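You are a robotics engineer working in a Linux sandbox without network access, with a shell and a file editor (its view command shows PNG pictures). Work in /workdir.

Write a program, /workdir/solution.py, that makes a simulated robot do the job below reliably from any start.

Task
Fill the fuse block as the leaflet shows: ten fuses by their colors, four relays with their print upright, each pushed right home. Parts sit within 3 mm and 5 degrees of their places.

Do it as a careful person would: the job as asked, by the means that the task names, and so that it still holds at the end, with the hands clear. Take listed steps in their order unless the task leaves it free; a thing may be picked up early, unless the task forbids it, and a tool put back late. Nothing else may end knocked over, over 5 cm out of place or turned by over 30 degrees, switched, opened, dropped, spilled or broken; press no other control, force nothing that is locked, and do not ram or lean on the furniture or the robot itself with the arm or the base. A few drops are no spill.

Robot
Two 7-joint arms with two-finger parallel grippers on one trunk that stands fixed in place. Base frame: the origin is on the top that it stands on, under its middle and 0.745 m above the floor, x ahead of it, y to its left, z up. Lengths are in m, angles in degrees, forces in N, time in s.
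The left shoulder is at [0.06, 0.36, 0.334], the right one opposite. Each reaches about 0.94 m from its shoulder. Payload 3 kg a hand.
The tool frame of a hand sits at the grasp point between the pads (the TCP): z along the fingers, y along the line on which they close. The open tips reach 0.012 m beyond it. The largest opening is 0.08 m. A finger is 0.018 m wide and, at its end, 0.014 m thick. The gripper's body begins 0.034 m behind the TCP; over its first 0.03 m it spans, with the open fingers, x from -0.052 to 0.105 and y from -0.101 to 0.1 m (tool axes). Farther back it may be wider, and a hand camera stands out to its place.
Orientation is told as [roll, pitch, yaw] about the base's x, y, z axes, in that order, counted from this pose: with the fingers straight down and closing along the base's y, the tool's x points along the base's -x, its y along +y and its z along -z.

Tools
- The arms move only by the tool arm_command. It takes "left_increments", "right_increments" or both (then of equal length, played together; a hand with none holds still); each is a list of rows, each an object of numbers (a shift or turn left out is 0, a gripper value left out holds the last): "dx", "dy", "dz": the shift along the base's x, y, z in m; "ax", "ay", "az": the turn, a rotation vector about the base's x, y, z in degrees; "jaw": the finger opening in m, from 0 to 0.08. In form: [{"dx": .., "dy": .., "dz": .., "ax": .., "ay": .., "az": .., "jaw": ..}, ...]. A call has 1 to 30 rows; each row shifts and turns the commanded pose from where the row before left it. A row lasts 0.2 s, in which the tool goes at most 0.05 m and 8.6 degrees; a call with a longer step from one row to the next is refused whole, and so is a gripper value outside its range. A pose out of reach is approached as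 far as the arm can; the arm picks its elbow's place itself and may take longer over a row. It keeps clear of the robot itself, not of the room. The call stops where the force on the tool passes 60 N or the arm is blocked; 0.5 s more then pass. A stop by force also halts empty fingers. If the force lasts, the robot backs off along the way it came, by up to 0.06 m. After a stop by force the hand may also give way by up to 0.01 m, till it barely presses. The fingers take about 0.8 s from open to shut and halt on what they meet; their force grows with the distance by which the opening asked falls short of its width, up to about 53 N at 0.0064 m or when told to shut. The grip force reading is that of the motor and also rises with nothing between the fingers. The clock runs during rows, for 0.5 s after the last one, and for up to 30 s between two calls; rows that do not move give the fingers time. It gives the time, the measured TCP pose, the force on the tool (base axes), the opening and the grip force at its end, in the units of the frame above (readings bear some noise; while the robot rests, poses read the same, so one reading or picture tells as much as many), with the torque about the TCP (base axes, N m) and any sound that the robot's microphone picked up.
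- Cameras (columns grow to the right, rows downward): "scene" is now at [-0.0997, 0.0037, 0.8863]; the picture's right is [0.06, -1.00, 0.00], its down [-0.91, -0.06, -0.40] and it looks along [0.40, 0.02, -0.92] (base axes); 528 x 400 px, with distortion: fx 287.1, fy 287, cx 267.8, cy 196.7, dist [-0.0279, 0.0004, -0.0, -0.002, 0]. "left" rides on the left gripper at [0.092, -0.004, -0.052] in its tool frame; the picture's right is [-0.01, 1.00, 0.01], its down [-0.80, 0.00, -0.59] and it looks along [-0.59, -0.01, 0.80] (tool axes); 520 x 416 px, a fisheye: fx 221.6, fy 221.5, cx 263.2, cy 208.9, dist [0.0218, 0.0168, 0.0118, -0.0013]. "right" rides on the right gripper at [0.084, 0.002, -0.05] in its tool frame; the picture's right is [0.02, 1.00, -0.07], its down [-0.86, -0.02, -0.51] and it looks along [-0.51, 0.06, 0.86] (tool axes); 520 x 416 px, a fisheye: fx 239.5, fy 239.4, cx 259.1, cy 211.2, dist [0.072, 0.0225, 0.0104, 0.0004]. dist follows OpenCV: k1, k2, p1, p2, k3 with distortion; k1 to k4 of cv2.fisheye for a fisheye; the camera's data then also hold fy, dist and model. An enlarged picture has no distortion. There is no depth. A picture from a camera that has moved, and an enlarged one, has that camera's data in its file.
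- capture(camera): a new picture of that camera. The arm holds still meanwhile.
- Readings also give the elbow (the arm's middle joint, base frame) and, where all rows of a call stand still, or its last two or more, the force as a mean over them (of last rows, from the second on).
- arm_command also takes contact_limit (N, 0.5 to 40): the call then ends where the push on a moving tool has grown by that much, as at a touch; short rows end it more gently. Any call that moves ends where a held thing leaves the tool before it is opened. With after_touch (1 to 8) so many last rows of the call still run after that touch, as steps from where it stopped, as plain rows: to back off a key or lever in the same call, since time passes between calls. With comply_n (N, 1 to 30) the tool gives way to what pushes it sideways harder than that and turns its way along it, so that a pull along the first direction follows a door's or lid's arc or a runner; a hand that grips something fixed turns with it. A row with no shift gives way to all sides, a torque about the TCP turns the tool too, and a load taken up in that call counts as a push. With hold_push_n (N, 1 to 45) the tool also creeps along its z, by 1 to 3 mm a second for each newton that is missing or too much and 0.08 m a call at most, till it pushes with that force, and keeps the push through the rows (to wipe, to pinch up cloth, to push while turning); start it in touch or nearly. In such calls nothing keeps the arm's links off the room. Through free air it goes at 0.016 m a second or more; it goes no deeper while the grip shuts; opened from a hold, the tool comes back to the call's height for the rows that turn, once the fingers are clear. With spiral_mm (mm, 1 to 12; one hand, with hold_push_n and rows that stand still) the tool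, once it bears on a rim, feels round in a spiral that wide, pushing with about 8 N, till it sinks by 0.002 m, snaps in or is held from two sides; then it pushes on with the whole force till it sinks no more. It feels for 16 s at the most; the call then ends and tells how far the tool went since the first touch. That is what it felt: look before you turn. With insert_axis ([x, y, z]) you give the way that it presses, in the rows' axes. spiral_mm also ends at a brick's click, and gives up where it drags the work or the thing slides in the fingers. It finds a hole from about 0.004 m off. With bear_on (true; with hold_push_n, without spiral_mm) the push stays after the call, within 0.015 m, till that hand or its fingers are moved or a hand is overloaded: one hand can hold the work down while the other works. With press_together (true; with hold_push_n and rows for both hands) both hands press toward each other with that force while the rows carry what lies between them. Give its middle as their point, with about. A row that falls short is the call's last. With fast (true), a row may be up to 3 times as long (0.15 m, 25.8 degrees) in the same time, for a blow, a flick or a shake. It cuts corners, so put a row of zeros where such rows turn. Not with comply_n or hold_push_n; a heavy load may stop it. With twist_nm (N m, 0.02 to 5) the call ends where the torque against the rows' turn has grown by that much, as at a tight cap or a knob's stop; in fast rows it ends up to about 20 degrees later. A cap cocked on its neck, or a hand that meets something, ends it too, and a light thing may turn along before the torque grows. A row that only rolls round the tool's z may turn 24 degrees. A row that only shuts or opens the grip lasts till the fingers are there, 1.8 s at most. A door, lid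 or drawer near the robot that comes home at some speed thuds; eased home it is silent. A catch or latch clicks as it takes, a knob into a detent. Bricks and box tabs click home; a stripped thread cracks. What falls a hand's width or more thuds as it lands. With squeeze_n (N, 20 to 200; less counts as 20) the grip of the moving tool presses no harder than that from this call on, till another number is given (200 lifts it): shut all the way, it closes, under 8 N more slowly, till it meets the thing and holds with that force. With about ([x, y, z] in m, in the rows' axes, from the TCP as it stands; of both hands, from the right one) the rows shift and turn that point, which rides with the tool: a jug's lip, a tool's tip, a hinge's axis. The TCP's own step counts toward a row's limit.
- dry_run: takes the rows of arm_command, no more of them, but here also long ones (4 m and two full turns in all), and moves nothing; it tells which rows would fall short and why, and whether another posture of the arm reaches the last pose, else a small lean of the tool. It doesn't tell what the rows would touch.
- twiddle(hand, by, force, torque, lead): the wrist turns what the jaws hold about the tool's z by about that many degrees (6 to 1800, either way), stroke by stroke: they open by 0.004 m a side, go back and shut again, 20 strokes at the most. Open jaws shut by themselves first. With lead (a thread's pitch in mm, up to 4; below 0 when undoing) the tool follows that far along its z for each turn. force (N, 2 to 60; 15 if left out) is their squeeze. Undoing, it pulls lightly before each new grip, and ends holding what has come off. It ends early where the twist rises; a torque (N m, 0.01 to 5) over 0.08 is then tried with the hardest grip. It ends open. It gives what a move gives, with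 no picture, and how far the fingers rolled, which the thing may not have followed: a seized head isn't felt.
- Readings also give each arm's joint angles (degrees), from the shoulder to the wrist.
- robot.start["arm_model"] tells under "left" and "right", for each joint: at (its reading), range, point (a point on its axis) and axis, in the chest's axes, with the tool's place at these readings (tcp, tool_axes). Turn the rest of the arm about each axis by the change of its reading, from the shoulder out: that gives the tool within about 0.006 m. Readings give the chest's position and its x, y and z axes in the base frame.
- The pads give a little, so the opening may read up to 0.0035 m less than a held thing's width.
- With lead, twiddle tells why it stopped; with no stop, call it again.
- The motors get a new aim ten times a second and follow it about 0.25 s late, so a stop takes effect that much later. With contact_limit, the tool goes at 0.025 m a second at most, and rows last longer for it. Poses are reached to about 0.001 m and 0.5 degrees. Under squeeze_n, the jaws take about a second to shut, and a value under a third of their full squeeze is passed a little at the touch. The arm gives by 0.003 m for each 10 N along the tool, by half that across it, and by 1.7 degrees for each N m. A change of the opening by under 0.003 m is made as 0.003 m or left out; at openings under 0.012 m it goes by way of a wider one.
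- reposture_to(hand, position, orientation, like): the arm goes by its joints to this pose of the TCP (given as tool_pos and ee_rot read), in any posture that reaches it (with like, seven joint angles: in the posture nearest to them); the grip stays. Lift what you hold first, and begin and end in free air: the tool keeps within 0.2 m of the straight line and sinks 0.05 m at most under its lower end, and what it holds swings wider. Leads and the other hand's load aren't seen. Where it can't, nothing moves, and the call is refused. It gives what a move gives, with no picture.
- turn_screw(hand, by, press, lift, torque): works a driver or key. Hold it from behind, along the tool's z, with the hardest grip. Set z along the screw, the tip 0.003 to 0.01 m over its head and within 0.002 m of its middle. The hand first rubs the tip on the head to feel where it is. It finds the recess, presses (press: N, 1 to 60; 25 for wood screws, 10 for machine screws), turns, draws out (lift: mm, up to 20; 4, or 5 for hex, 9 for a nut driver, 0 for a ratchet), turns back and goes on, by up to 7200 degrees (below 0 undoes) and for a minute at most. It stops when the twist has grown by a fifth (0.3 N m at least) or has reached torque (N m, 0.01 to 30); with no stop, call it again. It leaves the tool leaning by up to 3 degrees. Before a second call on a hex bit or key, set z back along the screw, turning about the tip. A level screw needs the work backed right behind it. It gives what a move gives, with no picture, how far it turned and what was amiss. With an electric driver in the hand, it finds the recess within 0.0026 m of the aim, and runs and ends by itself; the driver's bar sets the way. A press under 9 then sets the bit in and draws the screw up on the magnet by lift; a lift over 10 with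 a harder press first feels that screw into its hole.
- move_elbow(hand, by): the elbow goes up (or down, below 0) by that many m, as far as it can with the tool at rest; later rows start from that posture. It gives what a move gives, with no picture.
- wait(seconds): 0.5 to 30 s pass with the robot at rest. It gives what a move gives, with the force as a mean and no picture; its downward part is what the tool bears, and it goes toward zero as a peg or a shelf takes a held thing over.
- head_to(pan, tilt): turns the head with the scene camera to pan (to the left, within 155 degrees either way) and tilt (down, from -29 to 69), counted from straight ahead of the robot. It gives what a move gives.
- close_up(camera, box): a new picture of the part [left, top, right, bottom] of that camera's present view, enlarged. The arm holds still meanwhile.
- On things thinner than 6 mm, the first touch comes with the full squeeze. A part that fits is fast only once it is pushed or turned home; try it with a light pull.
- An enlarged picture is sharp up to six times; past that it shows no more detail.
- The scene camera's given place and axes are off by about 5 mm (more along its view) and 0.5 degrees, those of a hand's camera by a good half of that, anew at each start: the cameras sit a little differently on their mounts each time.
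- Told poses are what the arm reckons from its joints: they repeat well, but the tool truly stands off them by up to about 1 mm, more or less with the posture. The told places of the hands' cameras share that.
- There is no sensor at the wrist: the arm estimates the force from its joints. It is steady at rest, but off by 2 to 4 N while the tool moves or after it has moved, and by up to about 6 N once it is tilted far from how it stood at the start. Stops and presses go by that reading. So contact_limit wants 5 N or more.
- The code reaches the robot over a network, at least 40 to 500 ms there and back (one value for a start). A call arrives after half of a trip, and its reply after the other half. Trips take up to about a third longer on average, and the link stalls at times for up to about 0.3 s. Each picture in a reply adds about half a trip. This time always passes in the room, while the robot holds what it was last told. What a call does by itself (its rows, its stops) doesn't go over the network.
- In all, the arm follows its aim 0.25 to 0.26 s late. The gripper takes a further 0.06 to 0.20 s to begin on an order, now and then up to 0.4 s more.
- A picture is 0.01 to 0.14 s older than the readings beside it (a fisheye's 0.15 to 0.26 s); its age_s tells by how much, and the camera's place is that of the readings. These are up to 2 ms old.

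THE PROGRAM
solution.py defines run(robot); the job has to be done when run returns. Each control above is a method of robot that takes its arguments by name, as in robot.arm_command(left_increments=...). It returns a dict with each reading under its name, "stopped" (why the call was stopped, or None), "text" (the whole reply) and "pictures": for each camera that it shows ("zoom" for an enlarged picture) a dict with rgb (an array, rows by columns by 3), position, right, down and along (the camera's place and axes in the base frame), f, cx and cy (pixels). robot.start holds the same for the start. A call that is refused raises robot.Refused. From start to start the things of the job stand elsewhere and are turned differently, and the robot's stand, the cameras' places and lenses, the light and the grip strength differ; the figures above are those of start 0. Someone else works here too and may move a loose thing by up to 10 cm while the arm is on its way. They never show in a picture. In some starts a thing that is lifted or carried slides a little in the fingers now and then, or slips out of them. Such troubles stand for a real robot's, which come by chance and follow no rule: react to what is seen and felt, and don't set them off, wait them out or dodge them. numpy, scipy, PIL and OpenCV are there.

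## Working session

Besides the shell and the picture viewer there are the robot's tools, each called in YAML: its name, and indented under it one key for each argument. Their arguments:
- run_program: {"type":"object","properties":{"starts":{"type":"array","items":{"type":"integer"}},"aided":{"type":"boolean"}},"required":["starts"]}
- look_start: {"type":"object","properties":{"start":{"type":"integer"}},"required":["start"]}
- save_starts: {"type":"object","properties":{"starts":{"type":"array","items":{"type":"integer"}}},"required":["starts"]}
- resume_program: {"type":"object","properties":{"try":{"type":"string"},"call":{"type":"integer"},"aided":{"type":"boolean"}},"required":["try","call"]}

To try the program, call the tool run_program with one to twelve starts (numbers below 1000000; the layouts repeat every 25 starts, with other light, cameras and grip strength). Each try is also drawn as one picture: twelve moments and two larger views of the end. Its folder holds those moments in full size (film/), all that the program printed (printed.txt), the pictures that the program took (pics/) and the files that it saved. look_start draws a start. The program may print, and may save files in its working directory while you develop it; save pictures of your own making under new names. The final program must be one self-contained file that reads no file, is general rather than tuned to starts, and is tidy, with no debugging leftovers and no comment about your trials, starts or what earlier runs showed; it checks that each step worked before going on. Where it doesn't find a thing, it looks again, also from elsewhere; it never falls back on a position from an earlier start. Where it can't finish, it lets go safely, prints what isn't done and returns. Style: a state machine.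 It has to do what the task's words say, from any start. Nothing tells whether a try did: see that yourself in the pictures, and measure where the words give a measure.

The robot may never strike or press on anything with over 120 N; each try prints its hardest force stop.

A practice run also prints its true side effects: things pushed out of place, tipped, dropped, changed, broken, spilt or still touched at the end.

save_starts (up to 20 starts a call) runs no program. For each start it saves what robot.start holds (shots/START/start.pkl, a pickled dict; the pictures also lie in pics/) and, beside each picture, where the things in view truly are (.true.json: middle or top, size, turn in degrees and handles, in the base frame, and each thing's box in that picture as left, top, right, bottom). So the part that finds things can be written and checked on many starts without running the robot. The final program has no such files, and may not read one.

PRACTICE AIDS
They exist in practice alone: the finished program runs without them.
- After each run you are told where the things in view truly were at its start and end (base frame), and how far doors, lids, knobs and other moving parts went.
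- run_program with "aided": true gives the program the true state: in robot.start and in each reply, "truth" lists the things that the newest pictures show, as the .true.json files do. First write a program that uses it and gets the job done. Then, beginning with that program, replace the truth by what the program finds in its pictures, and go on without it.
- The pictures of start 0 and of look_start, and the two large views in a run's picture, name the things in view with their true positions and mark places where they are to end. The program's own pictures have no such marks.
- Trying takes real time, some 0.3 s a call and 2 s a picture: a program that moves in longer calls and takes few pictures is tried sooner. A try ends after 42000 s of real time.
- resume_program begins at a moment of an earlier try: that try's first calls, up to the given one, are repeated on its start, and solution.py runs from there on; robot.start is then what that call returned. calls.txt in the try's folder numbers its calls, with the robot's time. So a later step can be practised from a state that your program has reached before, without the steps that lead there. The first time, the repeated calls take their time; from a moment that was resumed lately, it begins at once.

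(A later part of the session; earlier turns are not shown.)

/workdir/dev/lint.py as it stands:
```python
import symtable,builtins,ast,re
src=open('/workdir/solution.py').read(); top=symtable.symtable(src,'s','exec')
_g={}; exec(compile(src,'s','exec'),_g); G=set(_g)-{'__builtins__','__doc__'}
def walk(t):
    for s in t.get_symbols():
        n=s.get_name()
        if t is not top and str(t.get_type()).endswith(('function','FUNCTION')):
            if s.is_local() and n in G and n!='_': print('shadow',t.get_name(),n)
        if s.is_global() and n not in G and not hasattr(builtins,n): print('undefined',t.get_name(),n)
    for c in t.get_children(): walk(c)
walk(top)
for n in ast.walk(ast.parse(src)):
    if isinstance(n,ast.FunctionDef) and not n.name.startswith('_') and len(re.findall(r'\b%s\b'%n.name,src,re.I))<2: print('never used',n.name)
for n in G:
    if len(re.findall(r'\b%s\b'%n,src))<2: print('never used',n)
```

run_program:
  starts: [6002,6004,6011,6015,6016,6017,6018,6019,6020,6021,6022,6023]

```text
start 6002: the program ran to its end; ended at 2469 s after 1457 calls; force stops 0; side effects: none; picture: runs/066_start6002/film.png
truly, at the start (base frame, m): maxi fuse middle [0.287, -0.148, -0.004], turned 98.0 degrees; maxi fuse middle [0.116, -0.196, -0.004], turned 150.0 degrees; maxi fuse middle [0.185, -0.287, -0.004], turned 69.0 degrees; maxi fuse middle [0.226, -0.227, -0.004], turned 12.0 degrees; maxi fuse middle [0.183, -0.416, -0.004], turned -26.0 degrees; maxi fuse middle [0.343, -0.203, -0.004], turned 28.0 degrees; maxi fuse middle [0.365, -0.326, 0.013], turned -179.0 degrees; maxi fuse middle [0.364, -0.279, 0.013], turned 1.0 degrees; maxi fuse middle [0.364, -0.303, 0.013], turned 1.0 degrees; maxi fuse middle [0.365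, -0.35, 0.013], turned -179.0 degrees; cube relay middle [0.204, -0.62, 0.005], turned 18.0 degrees; cube relay middle [0.125, -0.672, 0.005], turned -45.0 degrees; cube relay middle [0.198, -0.565, 0.005], turned -86.0 degrees; cube relay middle [0.366, -0.788, 0.016], turned -176.0 degrees; outlet nut middle [0.455, -0.101, -0.003], turned -43.0 degrees; leaflet middle [0.64, 0.117, 0.127], turned -91.0 degrees
truly, at the end (base frame, m): maxi fuse middle [0.295, -0.486, 0.034], turned 179.0 degrees; maxi fuse middle [0.296, -0.423, 0.034], turned -1.0 degrees; maxi fuse middle [0.293, -0.569, 0.034], turned 179.0 degrees; maxi fuse middle [0.295, -0.465, 0.034], turned 179.0 degrees; maxi fuse middle [0.294, -0.528, 0.034], turned 179.0 degrees; maxi fuse middle [0.294, -0.549, 0.034], turned 179.0 degrees; maxi fuse middle [0.296, -0.403, 0.034], turned -1.0 degrees; maxi fuse middle [0.295, -0.507, 0.034], turned -1.0 degrees; maxi fuse middle [0.296, -0.444, 0.034], turned -1.0 degrees; maxi fuse middle [0.293, -0.59, 0.034], turned -1.0 degrees; cube relay middle [0.349, -0.524, 0.037], turned -1.0 degrees; cube relay middle [0.351, -0.418, 0.037], turned 0.0 degrees; cube relay middle [0.348, -0.577, 0.037], turned -1.0 degrees; cube relay middle [0.35, -0.471, 0.037], turned 0.0 degrees; relay holder middle [0.343, -0.757, 0.0], turned -101.0 degrees; leaflet middle [0.559, -0.463, 0.127], turned -92.0 degrees
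Done: all fuses and relays are right home.

start 6004: the program ran to its end; ended at 2395 s after 1429 calls; force stops 0; side effects: none; picture: runs/066_start6004/film.png
truly, at the start (base frame, m): maxi fuse middle [0.166, 0.147, -0.004], turned -129.0 degrees; maxi fuse middle [0.11, 0.088, -0.004], turned -166.0 degrees; maxi fuse middle [0.079, 0.075, -0.004], turned -177.0 degrees; maxi fuse middle [0.322, 0.113, 0.015], turned -169.0 degrees; maxi fuse middle [0.145, -0.059, -0.004], turned 7.0 degrees; maxi fuse middle [0.38, 0.23, -0.004], turned 116.0 degrees; maxi fuse middle [0.4, 0.203, -0.004], turned -78.0 degrees; maxi fuse middle [0.433, 0.153, -0.004], turned -179.0 degrees; maxi fuse middle [0.256, 0.1, 0.015], turned -169.0 degrees; maxi fuse middle [0.327, 0.088, 0.015], turned 6.0 degrees; cube relay middle [0.181, -0.218, 0.006], turned 125.0 degrees; cube relay middle [0.226, -0.341, 0.018], turned -3.0 degrees; cube relay middle [0.347, -0.253, 0.006], turned -130.0 degrees; cube relay middle [0.381, -0.352, 0.006], turned -54.0 degrees; leaflet middle [0.514, -0.088, 0.121], turned -85.0 degrees; outlet nut middle [0.43, 0.355, -0.003], turned -109.0 degrees
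truly, at the end (base frame, m): maxi fuse middle [0.274, -0.074, 0.037], turned -176.0 degrees; maxi fuse middle [0.279, -0.164, 0.037], turned -176.0 degrees; maxi fuse middle [0.269, -0.006, 0.037], turned 4.0 degrees; maxi fuse middle [0.272, -0.051, 0.037], turned -176.0 degrees; maxi fuse middle [0.276, -0.119, 0.037], turned 4.0 degrees; maxi fuse middle [0.278, -0.141, 0.037], turned -176.0 degrees; maxi fuse middle [0.267, 0.016, 0.037], turned -176.0 degrees; maxi fuse middle [0.275, -0.096, 0.037], turned -176.0 degrees; maxi fuse middle [0.27, -0.029, 0.037], turned -176.0 degrees; maxi fuse middle [0.281, -0.186, 0.037], turned 4.0 degrees; cube relay middle [0.335, -0.109, 0.041], turned 4.0 degrees; cube relay middle [0.339, -0.166, 0.041], turned 4.0 degrees; cube relay middle [0.327, 0.005, 0.041], turned 4.0 degrees; cube relay middle [0.331, -0.052, 0.04], turned 4.0 degrees; water outlet middle [0.37, 0.516, 0.016], turned -133.0 degrees; carrier gasket middle [0.347, 0.679, -0.004], turned -34.0 degrees
Done: all fuses and relays are right home.

start 6011: the program ran to its end; ended at 2660 s after 1484 calls; force stops 1, the hardest at 60 N; side effects: none; picture: runs/066_start6011/film.png
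truly, at the start (base frame, m): maxi fuse middle [0.303, 0.098, 0.013], turned 167.0 degrees; maxi fuse middle [0.249, 0.14, 0.013], turned 163.0 degrees; maxi fuse middle [0.256, 0.163, 0.013], turned 163.0 degrees; maxi fuse middle [0.425, -0.12, -0.004], turned -132.0 degrees; maxi fuse middle [0.253, 0.005, -0.004], turned 45.0 degrees; maxi fuse middle [0.536, 0.023, -0.004], turned -39.0 degrees; maxi fuse middle [0.485, -0.01, -0.004], turned 79.0 degrees; maxi fuse middle [0.242, 0.116, 0.013], turned 163.0 degrees; maxi fuse middle [0.397, 0.044, -0.004], turned -172.0 degrees; maxi fuse middle [0.411, -0.042, -0.004], turned -134.0 degrees; cube relay middle [0.136, -0.203, 0.005], turned 156.0 degrees; cube relay middle [0.173, -0.303, 0.005], turned -112.0 degrees; cube relay middle [0.414, -0.362, 0.005], turned 63.0 degrees; cube relay middle [0.388, -0.44, 0.005], turned 161.0 degrees; leaflet middle [0.567, -0.283, 0.128], turned -98.0 degrees; outlet nut middle [0.449, 0.234, -0.003], turned -143.0 degrees
truly, at the end (base frame, m): maxi fuse middle [0.26, -0.221, 0.035], turned -6.0 degrees; maxi fuse middle [0.275, -0.072, 0.035], turned 174.0 degrees; maxi fuse middle [0.269, -0.136, 0.035], turned -6.0 degrees; maxi fuse middle [0.271, -0.115, 0.035], turned 174.0 degrees; maxi fuse middle [0.264, -0.179, 0.035], turned 174.0 degrees; maxi fuse middle [0.262, -0.2, 0.035], turned 174.0 degrees; maxi fuse middle [0.278, -0.051, 0.035], turned 174.0 degrees; maxi fuse middle [0.267, -0.158, 0.035], turned 174.0 degrees; maxi fuse middle [0.273, -0.094, 0.035], turned 174.0 degrees; maxi fuse middle [0.258, -0.243, 0.035], turned -6.0 degrees; cube relay middle [0.321, -0.18, 0.038], turned -5.0 degrees; cube relay middle [0.315, -0.234, 0.038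], turned -6.0 degrees; cube relay middle [0.332, -0.071, 0.038], turned -6.0 degrees; cube relay middle [0.326, -0.126, 0.038], turned -6.0 degrees; scrap dish middle [0.357, 0.64, 0.006], turned -51.0 degrees; carrier gasket middle [0.51, 0.684, -0.005], turned -50.0 degrees
Done: all fuses and relays are right home.

start 6015: the program ran to its end; ended at 3949 s after 2058 calls; force stops 0; side effects: none; picture: runs/066_start6015/film.png
truly, at the start (base frame, m): maxi fuse middle [0.373, 0.198, -0.001], turned -86.0 degrees; maxi fuse middle [0.32, 0.144, 0.017], turned 175.0 degrees; maxi fuse middle [0.318, 0.119, 0.017], turned 175.0 degrees; maxi fuse middle [0.144, -0.068, -0.001], turned -52.0 degrees; maxi fuse middle [0.209, 0.075, -0.001], turned -76.0 degrees; maxi fuse middle [0.387, 0.163, 0.017], turned 175.0 degrees; maxi fuse middle [0.466, 0.14, -0.001], turned -159.0 degrees; maxi fuse middle [0.464, -0.037, -0.001], turned -116.0 degrees; maxi fuse middle [0.448, 0.025, -0.001], turned 68.0 degrees; maxi fuse middle [0.376, 0.034, -0.001], turned 76.0 degrees; cube relay middle [0.189, -0.201, 0.009], turned 112.0 degrees; cube relay middle [0.199, -0.385, 0.009], turned -148.0 degrees; cube relay middle [0.481, -0.321, 0.009], turned 157.0 degrees; cube relay middle [0.434, -0.381, 0.009], turned 136.0 degrees; leaflet middle [0.617, -0.036, 0.12], turned -90.0 degrees; fuse holder middle [0.35, 0.116, 0.004], turned -95.0 degrees
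truly, at the end (base frame, m): maxi fuse middle [0.315, -0.091, 0.039], turned 175.0 degrees; maxi fuse middle [0.321, -0.025, 0.039], turned 175.0 degrees; maxi fuse middle [0.307, -0.177, 0.04], turned 175.0 degrees; maxi fuse middle [0.311, -0.134, 0.039], turned 175.0 degrees; maxi fuse middle [0.317, -0.069, 0.039], turned 175.0 degrees; maxi fuse middle [0.322, -0.004, 0.04], turned 175.0 degrees; maxi fuse middle [0.309, -0.156, 0.04], turned 175.0 degrees; maxi fuse middle [0.313, -0.112, 0.039], turned 175.0 degrees; maxi fuse middle [0.305, -0.199, 0.039], turned 175.0 degrees; maxi fuse middle [0.319, -0.047, 0.039], turned 175.0 degrees; cube relay middle [0.369, -0.134, 0.042], turned -5.0 degrees; cube relay middle [0.379, -0.023, 0.042], turned -5.0 degrees; cube relay middle [0.364, -0.19, 0.042], turned -5.0 degrees; cube relay middle [0.374, -0.079, 0.042], turned -5.0 degrees; scrap dish middle [0.35, 0.729, 0.01], turned -108.0 degrees; new thermostat middle [0.302, 0.354, 0.028], turned -102.0 degrees
Done: all fuses and relays are right home.

start 6016: the program ran to its end; ended at 2742 s after 1549 calls; force stops 0; side effects: none; picture: runs/066_start6016/film.png
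truly, at the start (base frame, m): maxi fuse middle [0.338, 0.238, 0.001], turned -111.0 degrees; maxi fuse middle [0.124, 0.126, 0.001], turned 8.0 degrees; maxi fuse middle [0.343, 0.1, 0.019], turned -174.0 degrees; maxi fuse middle [0.143, 0.008, 0.001], turned 40.0 degrees; maxi fuse middle [0.328, 0.038, 0.001], turned -109.0 degrees; maxi fuse middle [0.276, 0.114, 0.019], turned -173.0 degrees; maxi fuse middle [0.455, 0.161, 0.001], turned 118.0 degrees; maxi fuse middle [0.331, 0.171, 0.019], turned 6.0 degrees; maxi fuse middle [0.339, 0.124, 0.019], turned -171.0 degrees; maxi fuse middle [0.456, -0.028, 0.001], turned 74.0 degrees; cube relay middle [0.182, -0.259, 0.01], turned 112.0 degrees; cube relay middle [0.21, -0.395, 0.01], turned -133.0 degrees; cube relay middle [0.489, -0.313, 0.01], turned 161.0 degrees; cube relay middle [0.424, -0.344, 0.01], turned 116.0 degrees; leaflet middle [0.623, -0.121, 0.125], turned -88.0 degrees; outlet nut middle [0.46, 0.291, 0.002], turned -37.0 degrees
truly, at the end (base frame, m): maxi fuse middle [0.306, -0.027, 0.04], turned -177.0 degrees; maxi fuse middle [0.315, -0.176, 0.04], turned -177.0 degrees; maxi fuse middle [0.31, -0.091, 0.04], turned -177.0 degrees; maxi fuse middle [0.309, -0.07, 0.04], turned -177.0 degrees; maxi fuse middle [0.312, -0.133, 0.04], turned -177.0 degrees; maxi fuse middle [0.305, -0.006, 0.04], turned -177.0 degrees; maxi fuse middle [0.314, -0.155, 0.04], turned -177.0 degrees; maxi fuse middle [0.311, -0.112, 0.04], turned 3.0 degrees; maxi fuse middle [0.307, -0.049, 0.04], turned -177.0 degrees; maxi fuse middle [0.316, -0.197, 0.04], turned -177.0 degrees; cube relay middle [0.368, -0.125, 0.043], turned 3.0 degrees; cube relay middle [0.361, -0.018, 0.043], turned 4.0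 degrees; cube relay middle [0.371, -0.179, 0.043], turned 4.0 degrees; cube relay middle [0.365, -0.071, 0.043], turned 3.0 degrees; scrap dish middle [0.255, 0.733, 0.012], turned -102.0 degrees; carrier gasket middle [0.385, 0.7, 0.001], turned -34.0 degrees
Done: all fuses and relays are right home.

start 6017: the program ran to its end; ended at 2697 s after 1631 calls; force stops 0; side effects: none; picture: runs/066_start6017/film.png
truly, at the start (base frame, m): maxi fuse middle [0.203, 0.163, 0.004], turned 62.0 degrees; maxi fuse middle [0.161, 0.001, 0.004], turned -14.0 degrees; maxi fuse middle [0.296, 0.091, 0.021], turned -175.0 degrees; maxi fuse middle [0.253, 0.042, 0.004], turned -90.0 degrees; maxi fuse middle [0.201, 0.077, 0.004], turned -149.0 degrees; maxi fuse middle [0.509, 0.153, 0.004], turned 113.0 degrees; maxi fuse middle [0.357, 0.12, 0.021], turned 10.0 degrees; maxi fuse middle [0.359, 0.096, 0.021], turned -175.0 degrees; maxi fuse middle [0.223, 0.015, 0.004], turned 10.0 degrees; maxi fuse middle [0.497, 0.035, 0.004], turned -167.0 degrees; cube relay middle [0.27, -0.276, 0.013], turned -17.0 degrees; cube relay middle [0.243, -0.392, 0.013], turned 35.0 degrees; cube relay middle [0.361, -0.29, 0.013], turned 144.0 degrees; cube relay middle [0.347, -0.414, 0.024], turned -135.0 degrees; leaflet middle [0.526, -0.237, 0.132], turned -88.0 degrees; leaflet middle [0.649, 0.495, 0.132], turned -91.0 degrees
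truly, at the end (base frame, m): maxi fuse middle [0.305, -0.109, 0.042], turned 179.0 degrees; maxi fuse middle [0.304, -0.194, 0.042], turned 179.0 degrees; maxi fuse middle [0.306, -0.046, 0.042], turned 179.0 degrees; maxi fuse middle [0.306, -0.088, 0.042], turned 179.0 degrees; maxi fuse middle [0.305, -0.152, 0.042], turned 179.0 degrees; maxi fuse middle [0.306, -0.025, 0.042], turned 179.0 degrees; maxi fuse middle [0.304, -0.173, 0.042], turned -1.0 degrees; maxi fuse middle [0.305, -0.13, 0.042], turned 179.0 degrees; maxi fuse middle [0.304, -0.215, 0.043], turned 179.0 degrees; maxi fuse middle [0.306, -0.067, 0.042], turned 179.0 degrees; cube relay middle [0.36, -0.148, 0.045], turned -2.0 degrees; cube relay middle [0.359, -0.201, 0.045], turned -1.0 degrees; cube relay middle [0.361, -0.04, 0.046], turned -1.0 degrees; cube relay middle [0.361, -0.094, 0.046], turned -1.0 degrees; scrap dish middle [0.345, 0.722, 0.016], turned -133.0 degrees; water outlet middle [0.452, 0.486, 0.023], turned -94.0 degrees
Done: all fuses and relays are right home.

start 6018: the program ran to its end; ended at 2236 s after 1267 calls; force stops 0; side effects: none; picture: runs/066_start6018/film.png
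truly, at the start (base frame, m): maxi fuse middle [0.205, 0.061, 0.018], turned 43.0 degrees; maxi fuse middle [0.237, 0.125, 0.018], turned 47.0 degrees; maxi fuse middle [0.17, 0.098, 0.018], turned 43.0 degrees; maxi fuse middle [0.196, -0.006, -0.001], turned 163.0 degrees; maxi fuse middle [0.365, 0.139, -0.001], turned -30.0 degrees; maxi fuse middle [0.446, -0.003, -0.001], turned -118.0 degrees; maxi fuse middle [0.254, 0.106, 0.018], turned -132.0 degrees; maxi fuse middle [0.188, 0.079, 0.018], turned -137.0 degrees; maxi fuse middle [0.392, 0.044, -0.001], turned 173.0 degrees; cube relay middle [0.234, -0.323, 0.021], turned -81.0 degrees; cube relay middle [0.191, -0.425, 0.009], turned -8.0 degrees; cube relay middle [0.497, -0.346, 0.009], turned 62.0 degrees; cube relay middle [0.392, -0.367, 0.009], turned -170.0 degrees; leaflet middle [0.611, -0.062, 0.126], turned -90.0 degrees; outlet nut middle [0.469, 0.242, 0.0], turned -105.0 degrees; rusty thermostat middle [0.387, 0.275, 0.026], turned -49.0 degrees
truly, at the end (base frame, m): maxi fuse middle [0.294, -0.058, 0.04], turned 3.0 degrees; maxi fuse middle [0.298, -0.125, 0.04], turned 3.0 degrees; maxi fuse middle [0.302, -0.214, 0.04], turned -177.0 degrees; maxi fuse middle [0.3, -0.17, 0.04], turned 3.0 degrees; maxi fuse middle [0.297, -0.102, 0.04], turned 3.0 degrees; maxi fuse middle [0.293, -0.035, 0.04], turned 3.0 degrees; maxi fuse middle [0.301, -0.192, 0.04], turned -177.0 degrees; maxi fuse middle [0.299, -0.147, 0.04], turned -177.0 degrees; maxi fuse middle [0.295, -0.08, 0.04], turned -177.0 degrees; maxi fuse middle [0.303, -0.237, 0.04], turned 3.0 degrees; cube relay middle [0.358, -0.162, 0.043], turned 3.0 degrees; cube relay middle [0.353, -0.048, 0.043], turned 3.0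 degrees; cube relay middle [0.361, -0.219, 0.043], turned 3.0 degrees; cube relay middle [0.356, -0.105, 0.043], turned 3.0 degrees; scrap dish middle [0.251, 0.695, 0.01], turned -75.0 degrees; carrier gasket middle [0.42, 0.731, -0.002], turned -131.0 degrees
Done: all fuses and relays are right home.

start 6019: the program ran to its end; ended at 2205 s after 1223 calls; force stops 0; side effects: none; picture: runs/066_start6019/film.png
truly, at the start (base frame, m): maxi fuse middle [0.141, 0.119, -0.004], turned 44.0 degrees; maxi fuse middle [0.315, 0.132, 0.013], turned 17.0 degrees; maxi fuse middle [0.265, 0.073, 0.013], turned -168.0 degrees; maxi fuse middle [0.183, -0.049, -0.004], turned 7.0 degrees; maxi fuse middle [0.322, -0.012, -0.004], turned 118.0 degrees; maxi fuse middle [0.325, 0.086, 0.013], turned -168.0 degrees; maxi fuse middle [0.42, 0.12, -0.004], turned -70.0 degrees; maxi fuse middle [0.26, 0.096, 0.013], turned 12.0 degrees; maxi fuse middle [0.401, 0.027, -0.004], turned 170.0 degrees; maxi fuse middle [0.335, 0.041, 0.013], turned -164.0 degrees; cube relay middle [0.248, -0.229, 0.005], turned -73.0 degrees; cube relay middle [0.227, -0.442, 0.005], turned -142.0 degrees; cube relay middle [0.417, -0.294, 0.005], turned -102.0 degrees; cube relay middle [0.369, -0.471, 0.005], turned -179.0 degrees; leaflet middle [0.584, -0.142, 0.115], turned -72.0 degrees; relay holder middle [0.353, -0.37, 0.001], turned -95.0 degrees
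truly, at the end (base frame, m): maxi fuse middle [0.307, -0.079, 0.034], turned -173.0 degrees; maxi fuse middle [0.324, -0.221, 0.034], turned 7.0 degrees; maxi fuse middle [0.314, -0.14, 0.034], turned -173.0 degrees; maxi fuse middle [0.32, -0.18, 0.034], turned 7.0 degrees; maxi fuse middle [0.312, -0.119, 0.034], turned -173.0 degrees; maxi fuse middle [0.305, -0.058, 0.034], turned -173.0 degrees; maxi fuse middle [0.322, -0.201, 0.034], turned -173.0 degrees; maxi fuse middle [0.317, -0.16, 0.034], turned 7.0 degrees; maxi fuse middle [0.31, -0.099, 0.034], turned -173.0 degrees; maxi fuse middle [0.327, -0.241, 0.034], turned -173.0 degrees; cube relay middle [0.372, -0.169, 0.037], turned 7.0 degrees; cube relay middle [0.36, -0.066, 0.037], turned 7.0 degrees; cube relay middle [0.379, -0.221, 0.037], turned 7.0 degrees; cube relay middle [0.366, -0.118, 0.037], turned 7.0 degrees; carrier gasket middle [0.394, 0.711, -0.004], turned -97.0 degrees; water outlet middle [0.394, 0.46, 0.016], turned -125.0 degrees
Done: all fuses and relays are right home.

start 6020: the program ran to its end; ended at 2318 s after 1287 calls; force stops 0; side effects: none; picture: runs/066_start6020/film.png
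truly, at the start (base frame, m): maxi fuse middle [0.297, 0.072, 0.012], turned 173.0 degrees; maxi fuse middle [0.182, -0.016, -0.005], turned 98.0 degrees; maxi fuse middle [0.291, 0.024, 0.012], turned 173.0 degrees; maxi fuse middle [0.289, 0.0, 0.012], turned 173.0 degrees; maxi fuse middle [0.483, 0.036, -0.005], turned 19.0 degrees; maxi fuse middle [0.347, 0.142, -0.005], turned 67.0 degrees; maxi fuse middle [0.432, 0.04, -0.005], turned -1.0 degrees; maxi fuse middle [0.4, -0.05, -0.005], turned 64.0 degrees; maxi fuse middle [0.416, -0.085, -0.002], turned 33.0 degrees; cube relay middle [0.216, -0.25, 0.004], turned -149.0 degrees; cube relay middle [0.207, -0.426, 0.004], turned -106.0 degrees; cube relay middle [0.404, -0.371, 0.004], turned -9.0 degrees; cube relay middle [0.382, -0.454, 0.004], turned 74.0 degrees; leaflet middle [0.567, -0.274, 0.115], turned -100.0 degrees; leaflet middle [0.649, 0.411, 0.115], turned -91.0 degrees; outlet nut middle [0.503, 0.263, -0.004], turned -108.0 degrees
truly, at the end (base frame, m): maxi fuse middle [0.299, -0.19, 0.034], turned 179.0 degrees; maxi fuse middle [0.297, -0.277, 0.034], turned 179.0 degrees; maxi fuse middle [0.301, -0.126, 0.034], turned 179.0 degrees; maxi fuse middle [0.3, -0.169, 0.034], turned 179.0 degrees; maxi fuse middle [0.298, -0.234, 0.034], turned 179.0 degrees; maxi fuse middle [0.301, -0.104, 0.034], turned -1.0 degrees; maxi fuse middle [0.298, -0.255, 0.034], turned 179.0 degrees; maxi fuse middle [0.299, -0.212, 0.034], turned 179.0 degrees; maxi fuse middle [0.3, -0.147, 0.034], turned 179.0 degrees; maxi fuse middle [0.297, -0.298, 0.034], turned 179.0 degrees; cube relay middle [0.355, -0.23, 0.037], turned -2.0 degrees; cube relay middle [0.358, -0.12, 0.037], turned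 -2.0 degrees; cube relay middle [0.354, -0.285, 0.037], turned -2.0 degrees; cube relay middle [0.356, -0.175, 0.037], turned -1.0 degrees; scrap dish middle [0.311, 0.65, 0.006], turned -94.0 degrees; relay holder middle [0.303, -0.424, -0.001], turned -95.0 degrees
Done: all fuses and relays are right home.

start 6021: the program ran to its end; ended at 3135 s after 1961 calls; force stops 0; side effects: none; picture: runs/066_start6021/film.png
truly, at the start (base frame, m): maxi fuse middle [0.25, 0.266, 0.0], turned 23.0 degrees; maxi fuse middle [0.139, 0.184, 0.0], turned 177.0 degrees; maxi fuse middle [0.327, 0.146, 0.017], turned -170.0 degrees; maxi fuse middle [0.335, 0.1, 0.017], turned -170.0 degrees; maxi fuse middle [0.168, 0.017, 0.0], turned -107.0 degrees; maxi fuse middle [0.427, 0.273, 0.0], turned 37.0 degrees; maxi fuse middle [0.468, 0.194, 0.0], turned 176.0 degrees; maxi fuse middle [0.27, 0.113, 0.017], turned -170.0 degrees; maxi fuse middle [0.479, 0.113, 0.0], turned 109.0 degrees; maxi fuse middle [0.266, 0.136, 0.017], turned -170.0 degrees; cube relay middle [0.249, -0.169, 0.012], turned 98.0 degrees; cube relay middle [0.307, -0.302, 0.02], turned -111.0 degrees; cube relay middle [0.436, -0.213, 0.009], turned -173.0 degrees; cube relay middle [0.251, -0.298, 0.02], turned -38.0 degrees; leaflet middle [0.592, -0.145, 0.136], turned -79.0 degrees; outlet nut middle [0.397, 0.318, 0.001], turned -97.0 degrees
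truly, at the end (base frame, m): maxi fuse middle [0.303, -0.16, 0.037], turned -175.0 degrees; maxi fuse middle [0.296, -0.078, 0.037], turned -175.0 degrees; maxi fuse middle [0.29, -0.016, 0.037], turned -175.0 degrees; maxi fuse middle [0.294, -0.058, 0.037], turned -175.0 degrees; maxi fuse middle [0.299, -0.119, 0.037], turned 5.0 degrees; maxi fuse middle [0.301, -0.14, 0.037], turned -175.0 degrees; maxi fuse middle [0.288, 0.004, 0.037], turned -175.0 degrees; maxi fuse middle [0.298, -0.099, 0.038], turned -175.0 degrees; maxi fuse middle [0.292, -0.037, 0.037], turned -175.0 degrees; maxi fuse middle [0.305, -0.181, 0.037], turned -175.0 degrees; cube relay middle [0.353, -0.11, 0.041], turned 5.0 degrees; cube relay middle [0.344, -0.005, 0.04], turned 5.0 degrees; cube relay middle [0.357, -0.162, 0.041], turned 5.0 degrees; cube relay middle [0.348, -0.057, 0.04], turned 5.0 degrees; water outlet middle [0.382, 0.502, 0.019], turned -88.0 degrees; scrap dish middle [0.219, 0.701, 0.01], turned -137.0 degrees
Done: all fuses and relays are right home.

start 6022: the program ran to its end; ended at 2674 s after 1512 calls; force stops 1, the hardest at 70 N; side effects: none; picture: runs/066_start6022/film.png
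truly, at the start (base frame, m): maxi fuse middle [0.174, -0.124, -0.003], turned -93.0 degrees; maxi fuse middle [0.152, -0.176, -0.003], turned -103.0 degrees; maxi fuse middle [0.177, -0.275, -0.003], turned 156.0 degrees; maxi fuse middle [0.274, -0.203, 0.014], turned 179.0 degrees; maxi fuse middle [0.274, -0.226, 0.014], turned 179.0 degrees; maxi fuse middle [0.277, -0.075, -0.003], turned 9.0 degrees; maxi fuse middle [0.39, -0.125, -0.003], turned 4.0 degrees; maxi fuse middle [0.388, -0.172, -0.003], turned 110.0 degrees; maxi fuse middle [0.387, -0.238, -0.003], turned 150.0 degrees; maxi fuse middle [0.331, -0.263, -0.003], turned 170.0 degrees; cube relay middle [0.178, -0.476, 0.006], turned -131.0 degrees; cube relay middle [0.134, -0.584, 0.006], turned -142.0 degrees; cube relay middle [0.369, -0.536, 0.006], turned 148.0 degrees; cube relay middle [0.473, -0.651, 0.006], turned 43.0 degrees; outlet nut middle [0.507, -0.014, -0.001], turned -130.0 degrees; leaflet middle [0.559, -0.362, 0.122], turned -79.0 degrees
truly, at the end (base frame, m): maxi fuse middle [0.288, -0.328, 0.034], turned 179.0 degrees; maxi fuse middle [0.286, -0.389, 0.034], turned 179.0 degrees; maxi fuse middle [0.285, -0.471, 0.034], turned 179.0 degrees; maxi fuse middle [0.287, -0.369, 0.034], turned 179.0 degrees; maxi fuse middle [0.285, -0.43, 0.034], turned 179.0 degrees; maxi fuse middle [0.288, -0.307, 0.034], turned 179.0 degrees; maxi fuse middle [0.285, -0.451, 0.034], turned 179.0 degrees; maxi fuse middle [0.286, -0.41, 0.034], turned 179.0 degrees; maxi fuse middle [0.284, -0.492, 0.034], turned 179.0 degrees; maxi fuse middle [0.287, -0.348, 0.034], turned 179.0 degrees; cube relay middle [0.339, -0.427, 0.037], turned -1.0 degrees; cube relay middle [0.338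, -0.479, 0.037], turned -1.0 degrees; cube relay middle [0.342, -0.322, 0.037], turned -1.0 degrees; cube relay middle [0.341, -0.375, 0.037], turned -1.0 degrees; relay holder middle [0.308, -0.621, 0.001], turned -108.0 degrees; carrier gasket middle [0.44, 0.463, -0.003], turned -93.0 degrees
Done: all fuses and relays are right home.

start 6023: the program ran to its end; ended at 2628 s after 1495 calls; force stops 0; side effects: none; picture: runs/066_start6023/film.png
truly, at the start (base frame, m): maxi fuse middle [0.242, 0.148, -0.005], turned 33.0 degrees; maxi fuse middle [0.212, 0.001, -0.005], turned 40.0 degrees; maxi fuse middle [0.363, -0.028, 0.013], turned -3.0 degrees; maxi fuse middle [0.233, -0.156, -0.005], turned 58.0 degrees; maxi fuse middle [0.301, 0.0, 0.013], turned 176.0 degrees; maxi fuse middle [0.402, 0.154, -0.005], turned 58.0 degrees; maxi fuse middle [0.483, -0.013, -0.005], turned 179.0 degrees; maxi fuse middle [0.365, -0.004, 0.013], turned 176.0 degrees; maxi fuse middle [0.37, 0.068, 0.013], turned 176.0 degrees; cube relay middle [0.292, -0.345, 0.004], turned 112.0 degrees; cube relay middle [0.28, -0.454, 0.016], turned 161.0 degrees; cube relay middle [0.448, -0.388, 0.004], turned -159.0 degrees; cube relay middle [0.503, -0.418, 0.004], turned -89.0 degrees; leaflet middle [0.618, -0.158, 0.124], turned -96.0 degrees; rusty thermostat middle [0.404, 0.236, 0.024], turned -109.0 degrees; outlet nut middle [0.487, 0.169, -0.004], turned -83.0 degrees
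truly, at the end (base frame, m): maxi fuse middle [0.309, -0.118, 0.034], turned 178.0 degrees; maxi fuse middle [0.306, -0.181, 0.034], turned 178.0 degrees; maxi fuse middle [0.302, -0.266, 0.034], turned 178.0 degrees; maxi fuse middle [0.304, -0.224, 0.034], turned -2.0 degrees; maxi fuse middle [0.307, -0.16, 0.034], turned -2.0 degrees; maxi fuse middle [0.31, -0.096, 0.034], turned 178.0 degrees; maxi fuse middle [0.303, -0.245, 0.034], turned 178.0 degrees; maxi fuse middle [0.305, -0.202, 0.034], turned -2.0 degrees; maxi fuse middle [0.301, -0.287, 0.034], turned 178.0 degrees; maxi fuse middle [0.308, -0.139, 0.034], turned 178.0 degrees; cube relay middle [0.36, -0.221, 0.037], turned -2.0 degrees; cube relay middle [0.365, -0.113, 0.037], turned -2.0 degrees; cube relay middle [0.358, -0.275, 0.037], turned -2.0 degrees; cube relay middle [0.362, -0.167, 0.037], turned -2.0 degrees; scrap dish middle [0.333, 0.638, 0.007], turned -41.0 degrees; relay holder middle [0.316, -0.44, 0.0], turned -110.0 degrees
Done: all fuses and relays are right home.
```

```bash
cd /workdir/dev; cp -r src src_066; cat ends.py; python ends.py 066; grep -H "limit at\|TROUBLE\|PRINT [IW]" ../runs/066*/log.txt | sed 's/.*066_start//; s/.log.txt//' | cut -c1-210; for d in ../runs/066*; do echo -n "$(grep -c 'heard: snap' $d/log.txt) "; done; echo; grep -h -o "heard: [a-z ,]*" ../runs/066*/log.txt | sort | uniq -c
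```

```text
"""tile the two top views of the last inspection of each run"""
import sys, glob, os
from PIL import Image, ImageDraw
runs=[os.path.basename(d) for p in sys.argv[1:] for d in sorted(glob.glob('/workdir/runs/'+p+'*'))]
ims=[]
for run in runs:
    fs=sorted(glob.glob(f'/workdir/runs/{run}/pics/*_zoom.png'),key=lambda f:int(os.path.basename(f).split('_')[0]))
    for f in (fs[-6],fs[-3]):
        im=Image.open(f).convert('RGB').resize((390,390),Image.LANCZOS); ImageDraw.Draw(im).text((4,4),run+' '+os.path.basename(f)[:-9],fill=(255,0,255)); ims.append(im)
c=4; r=(len(ims)+c-1)//c
t=Image.new('RGB',(390*c,390*r))
for k,i in enumerate(ims): t.paste(i,(390*(k%c),390*(k//c)))
t.save('/workdir/dev/t.png')
6002:TROUBLE LAY something lies where the part was to go
6004:TROUBLE LAY the right arm stopped on its way: stopped (right hand): the held thing left the tool; the commanded pose is now the measured one
6011:TROUBLE DRAG the right arm would fall short
6011:   #828 1574.2 arm_c r [0.2703, -0.1341, 0.0626] [0.4, 10.6, 84.6] 0.0277 [1.0, -1.6, -0.1] [42, 4, 3, 165, -19, 20, -20]  the right went: [0.002, 0.002, -0.0001] | stopped in row 1 (right hand): the force
6016:TROUBLE LAY stopped in row 4 (right hand): the held thing left the tool; the commanded pose is now the measured one
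6017:TROUBLE LAY the left arm stopped on its way: stopped (left hand): the held thing left the tool; the commanded pose is now the measured one
6017:TROUBLE PICK the relay has left the fingers
6017:TROUBLE HAND_OVER the fuse has slid in the fingers
6017:TROUBLE PICK the fuse has left the fingers
6022:TROUBLE LAY stopped in row 3 (left hand): the held thing left the tool; the commanded pose is now the measured one
6022:TROUBLE LAY something lies where the part was to go
6022:   #1426 2544.8 arm_c r [0.2867, -0.3482, 0.0453] [0.1, -4.0, -92.0] 0.0262 [-0.9, 1.9, 7.3] [-9, 14, 34, 165, 107, -12, 9]  the right went: [-0.0003, -0.0017, -0.0096] | heard: snap | stopped in row 1 (ri
6023:TROUBLE LAY the left arm stopped on its way: stopped (left hand): the held thing left the tool; the commanded pose is now the measured one
14 14 14 14 14 14 14 14 14 14 14 14 
    126 heard: snap
     42 heard: snap 
      4 heard: thud 
```

View /workdir/dev/t.png

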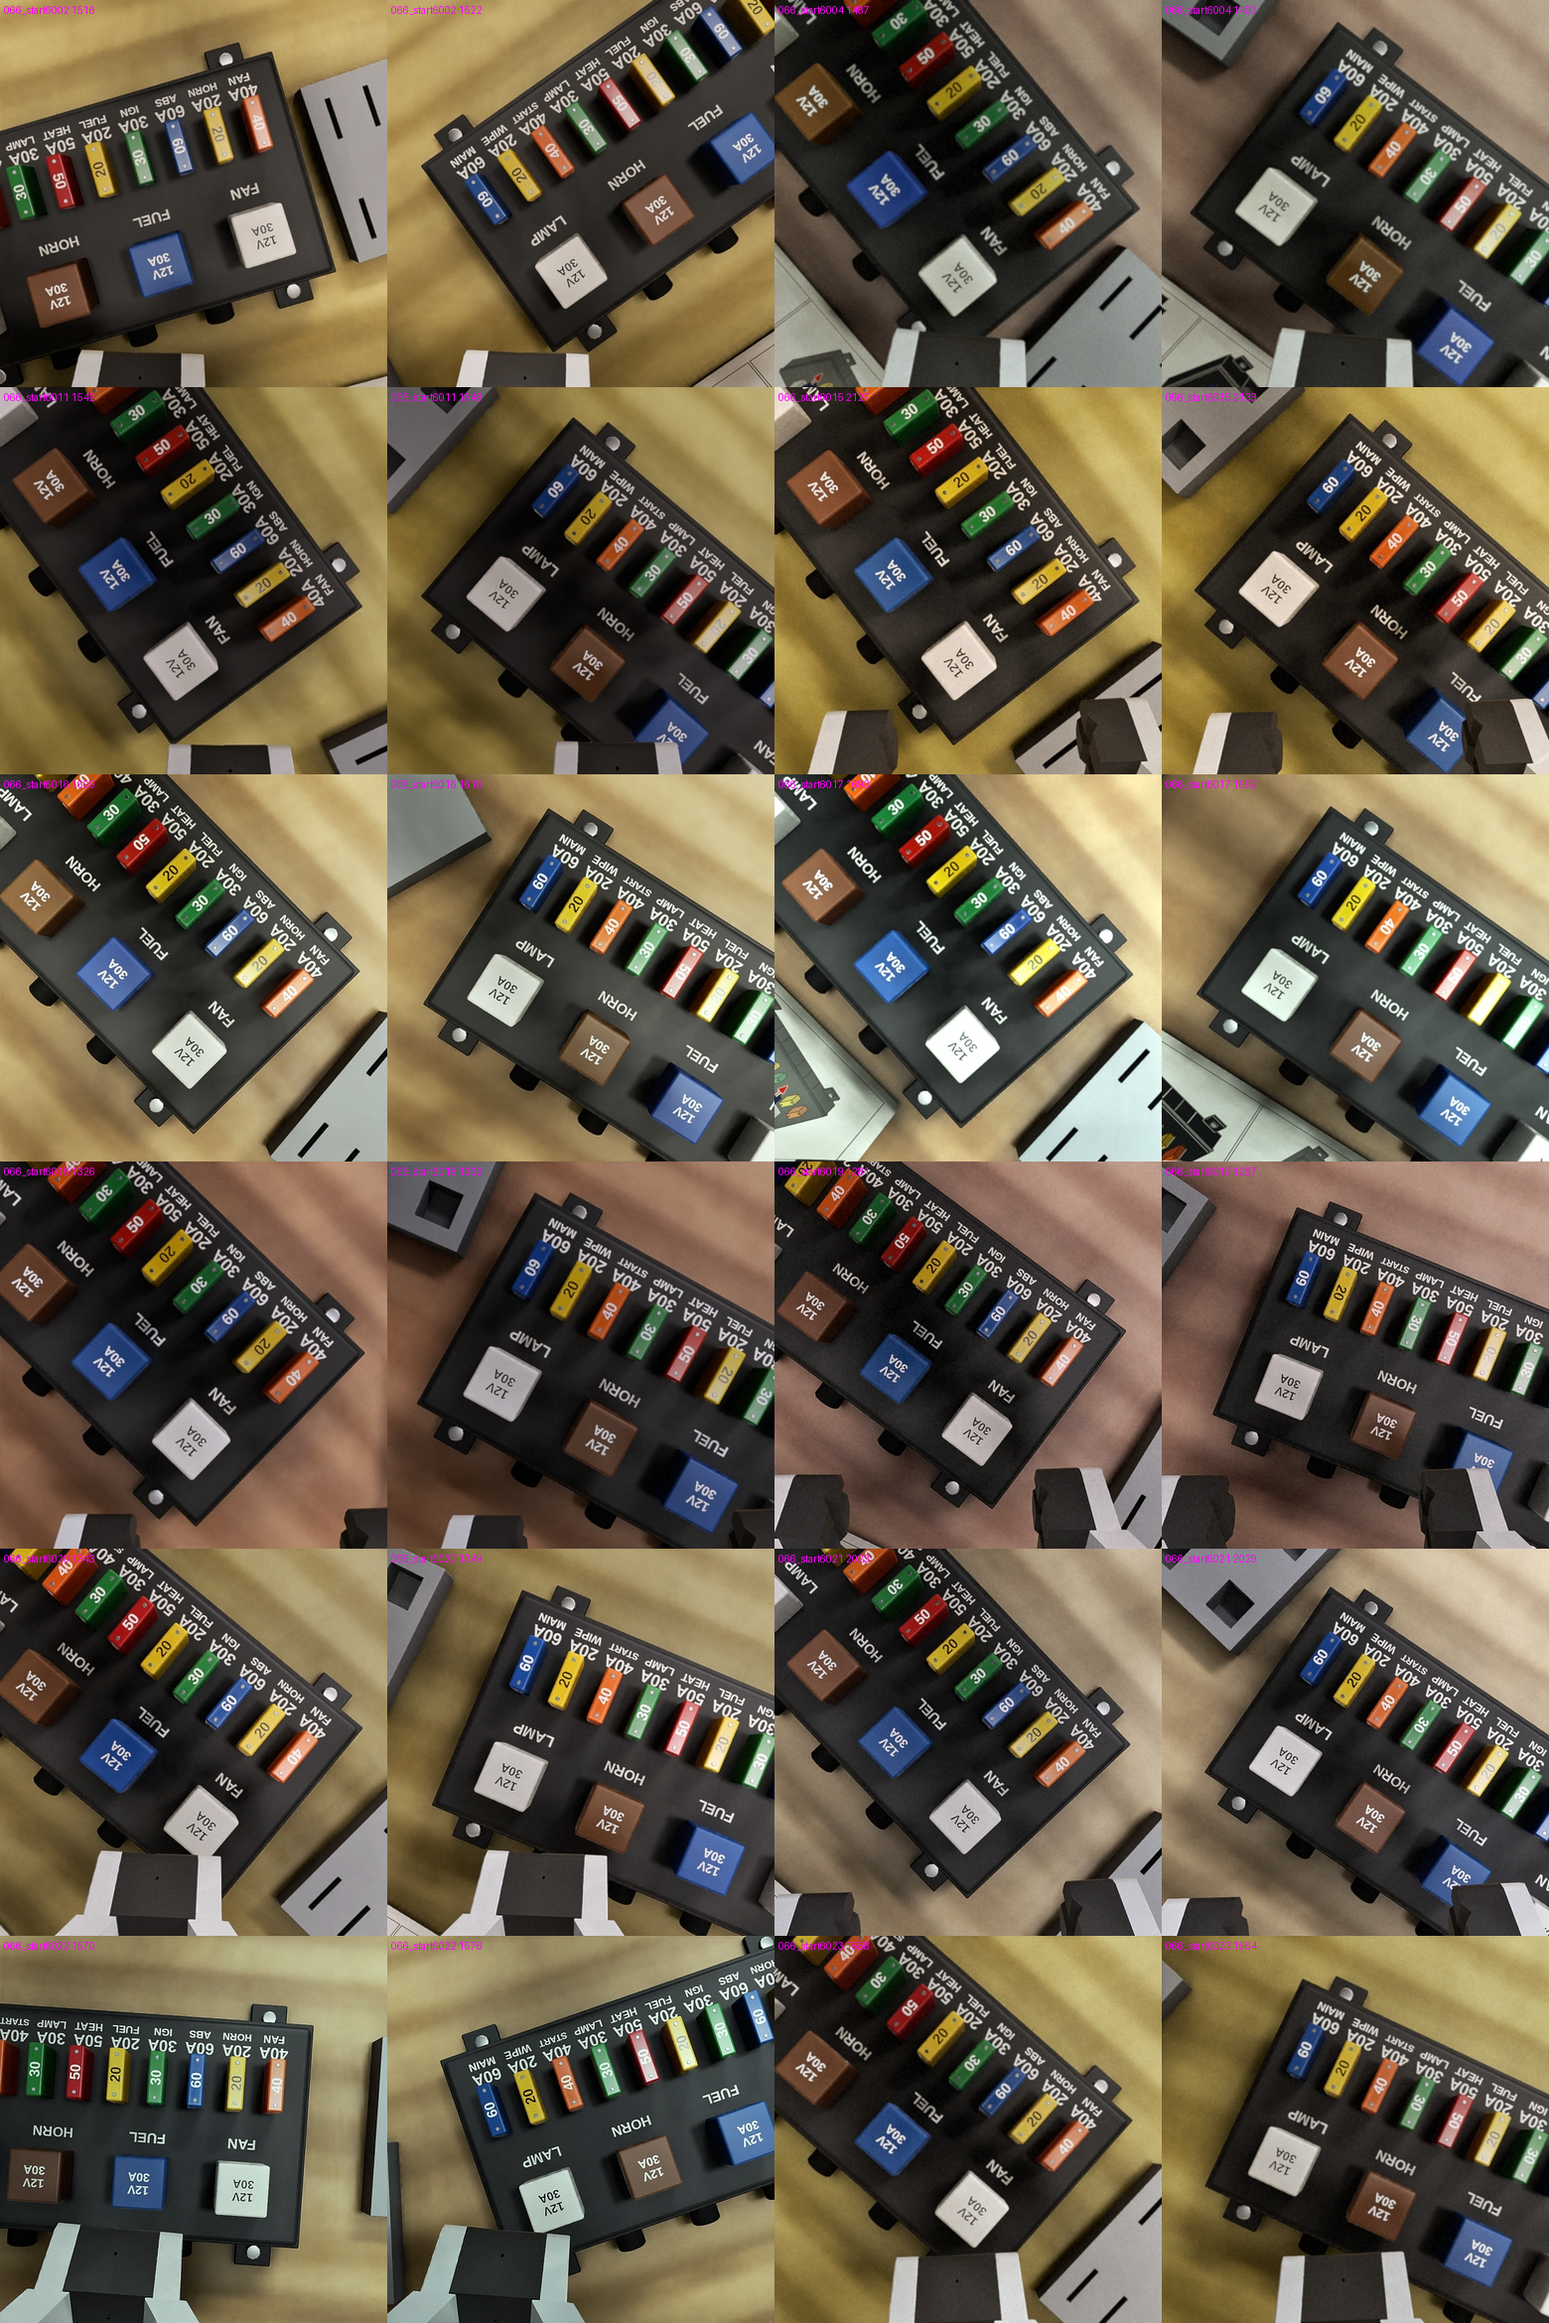

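```bash
cd /workdir/dev; ./build.sh final | grep -v "undefined top"; wc /workdir/solution.py; grep -n "log(\|DEV\|pickle\|open(\|truth" /workdir/solution.py | head -20; cat build.sh
```

```text
  2277  14531 118440 /workdir/solution.py
724:    tint = np.log(blur(picture.rgb, 1) + 10)
726:    cues = np.dstack([np.clip(2 * np.log((gray + 20) / (ground + 20)), 0, 1) * (abs(tint) < 0.35),
746:        image = np.clip(np.log((blur(image, 0.8) + 10) / (cv2.erode(image, np.ones((9, 9))) + 10)), 0, 0.6)
815:    grays = [np.log(blur(p.rgb.min(-1), 0.7) + 20) for p in pictures]
911:    logs = np.log(blur(image, 0.8) + 12)
1173:            layer[seen] = np.log(picture.sample(self.points)[seen] / picture.mount.white + 10)
#!/bin/sh
# dev build (with logging) or "final"
cd /workdir/dev
if [ "$1" = final ]; then cat src/*.py | grep -v '# DEV$' > ../solution.py; else cat src/*.py devlog.py $1 > ../solution.py; fi
python -m py_compile ../solution.py
python lint.py
```

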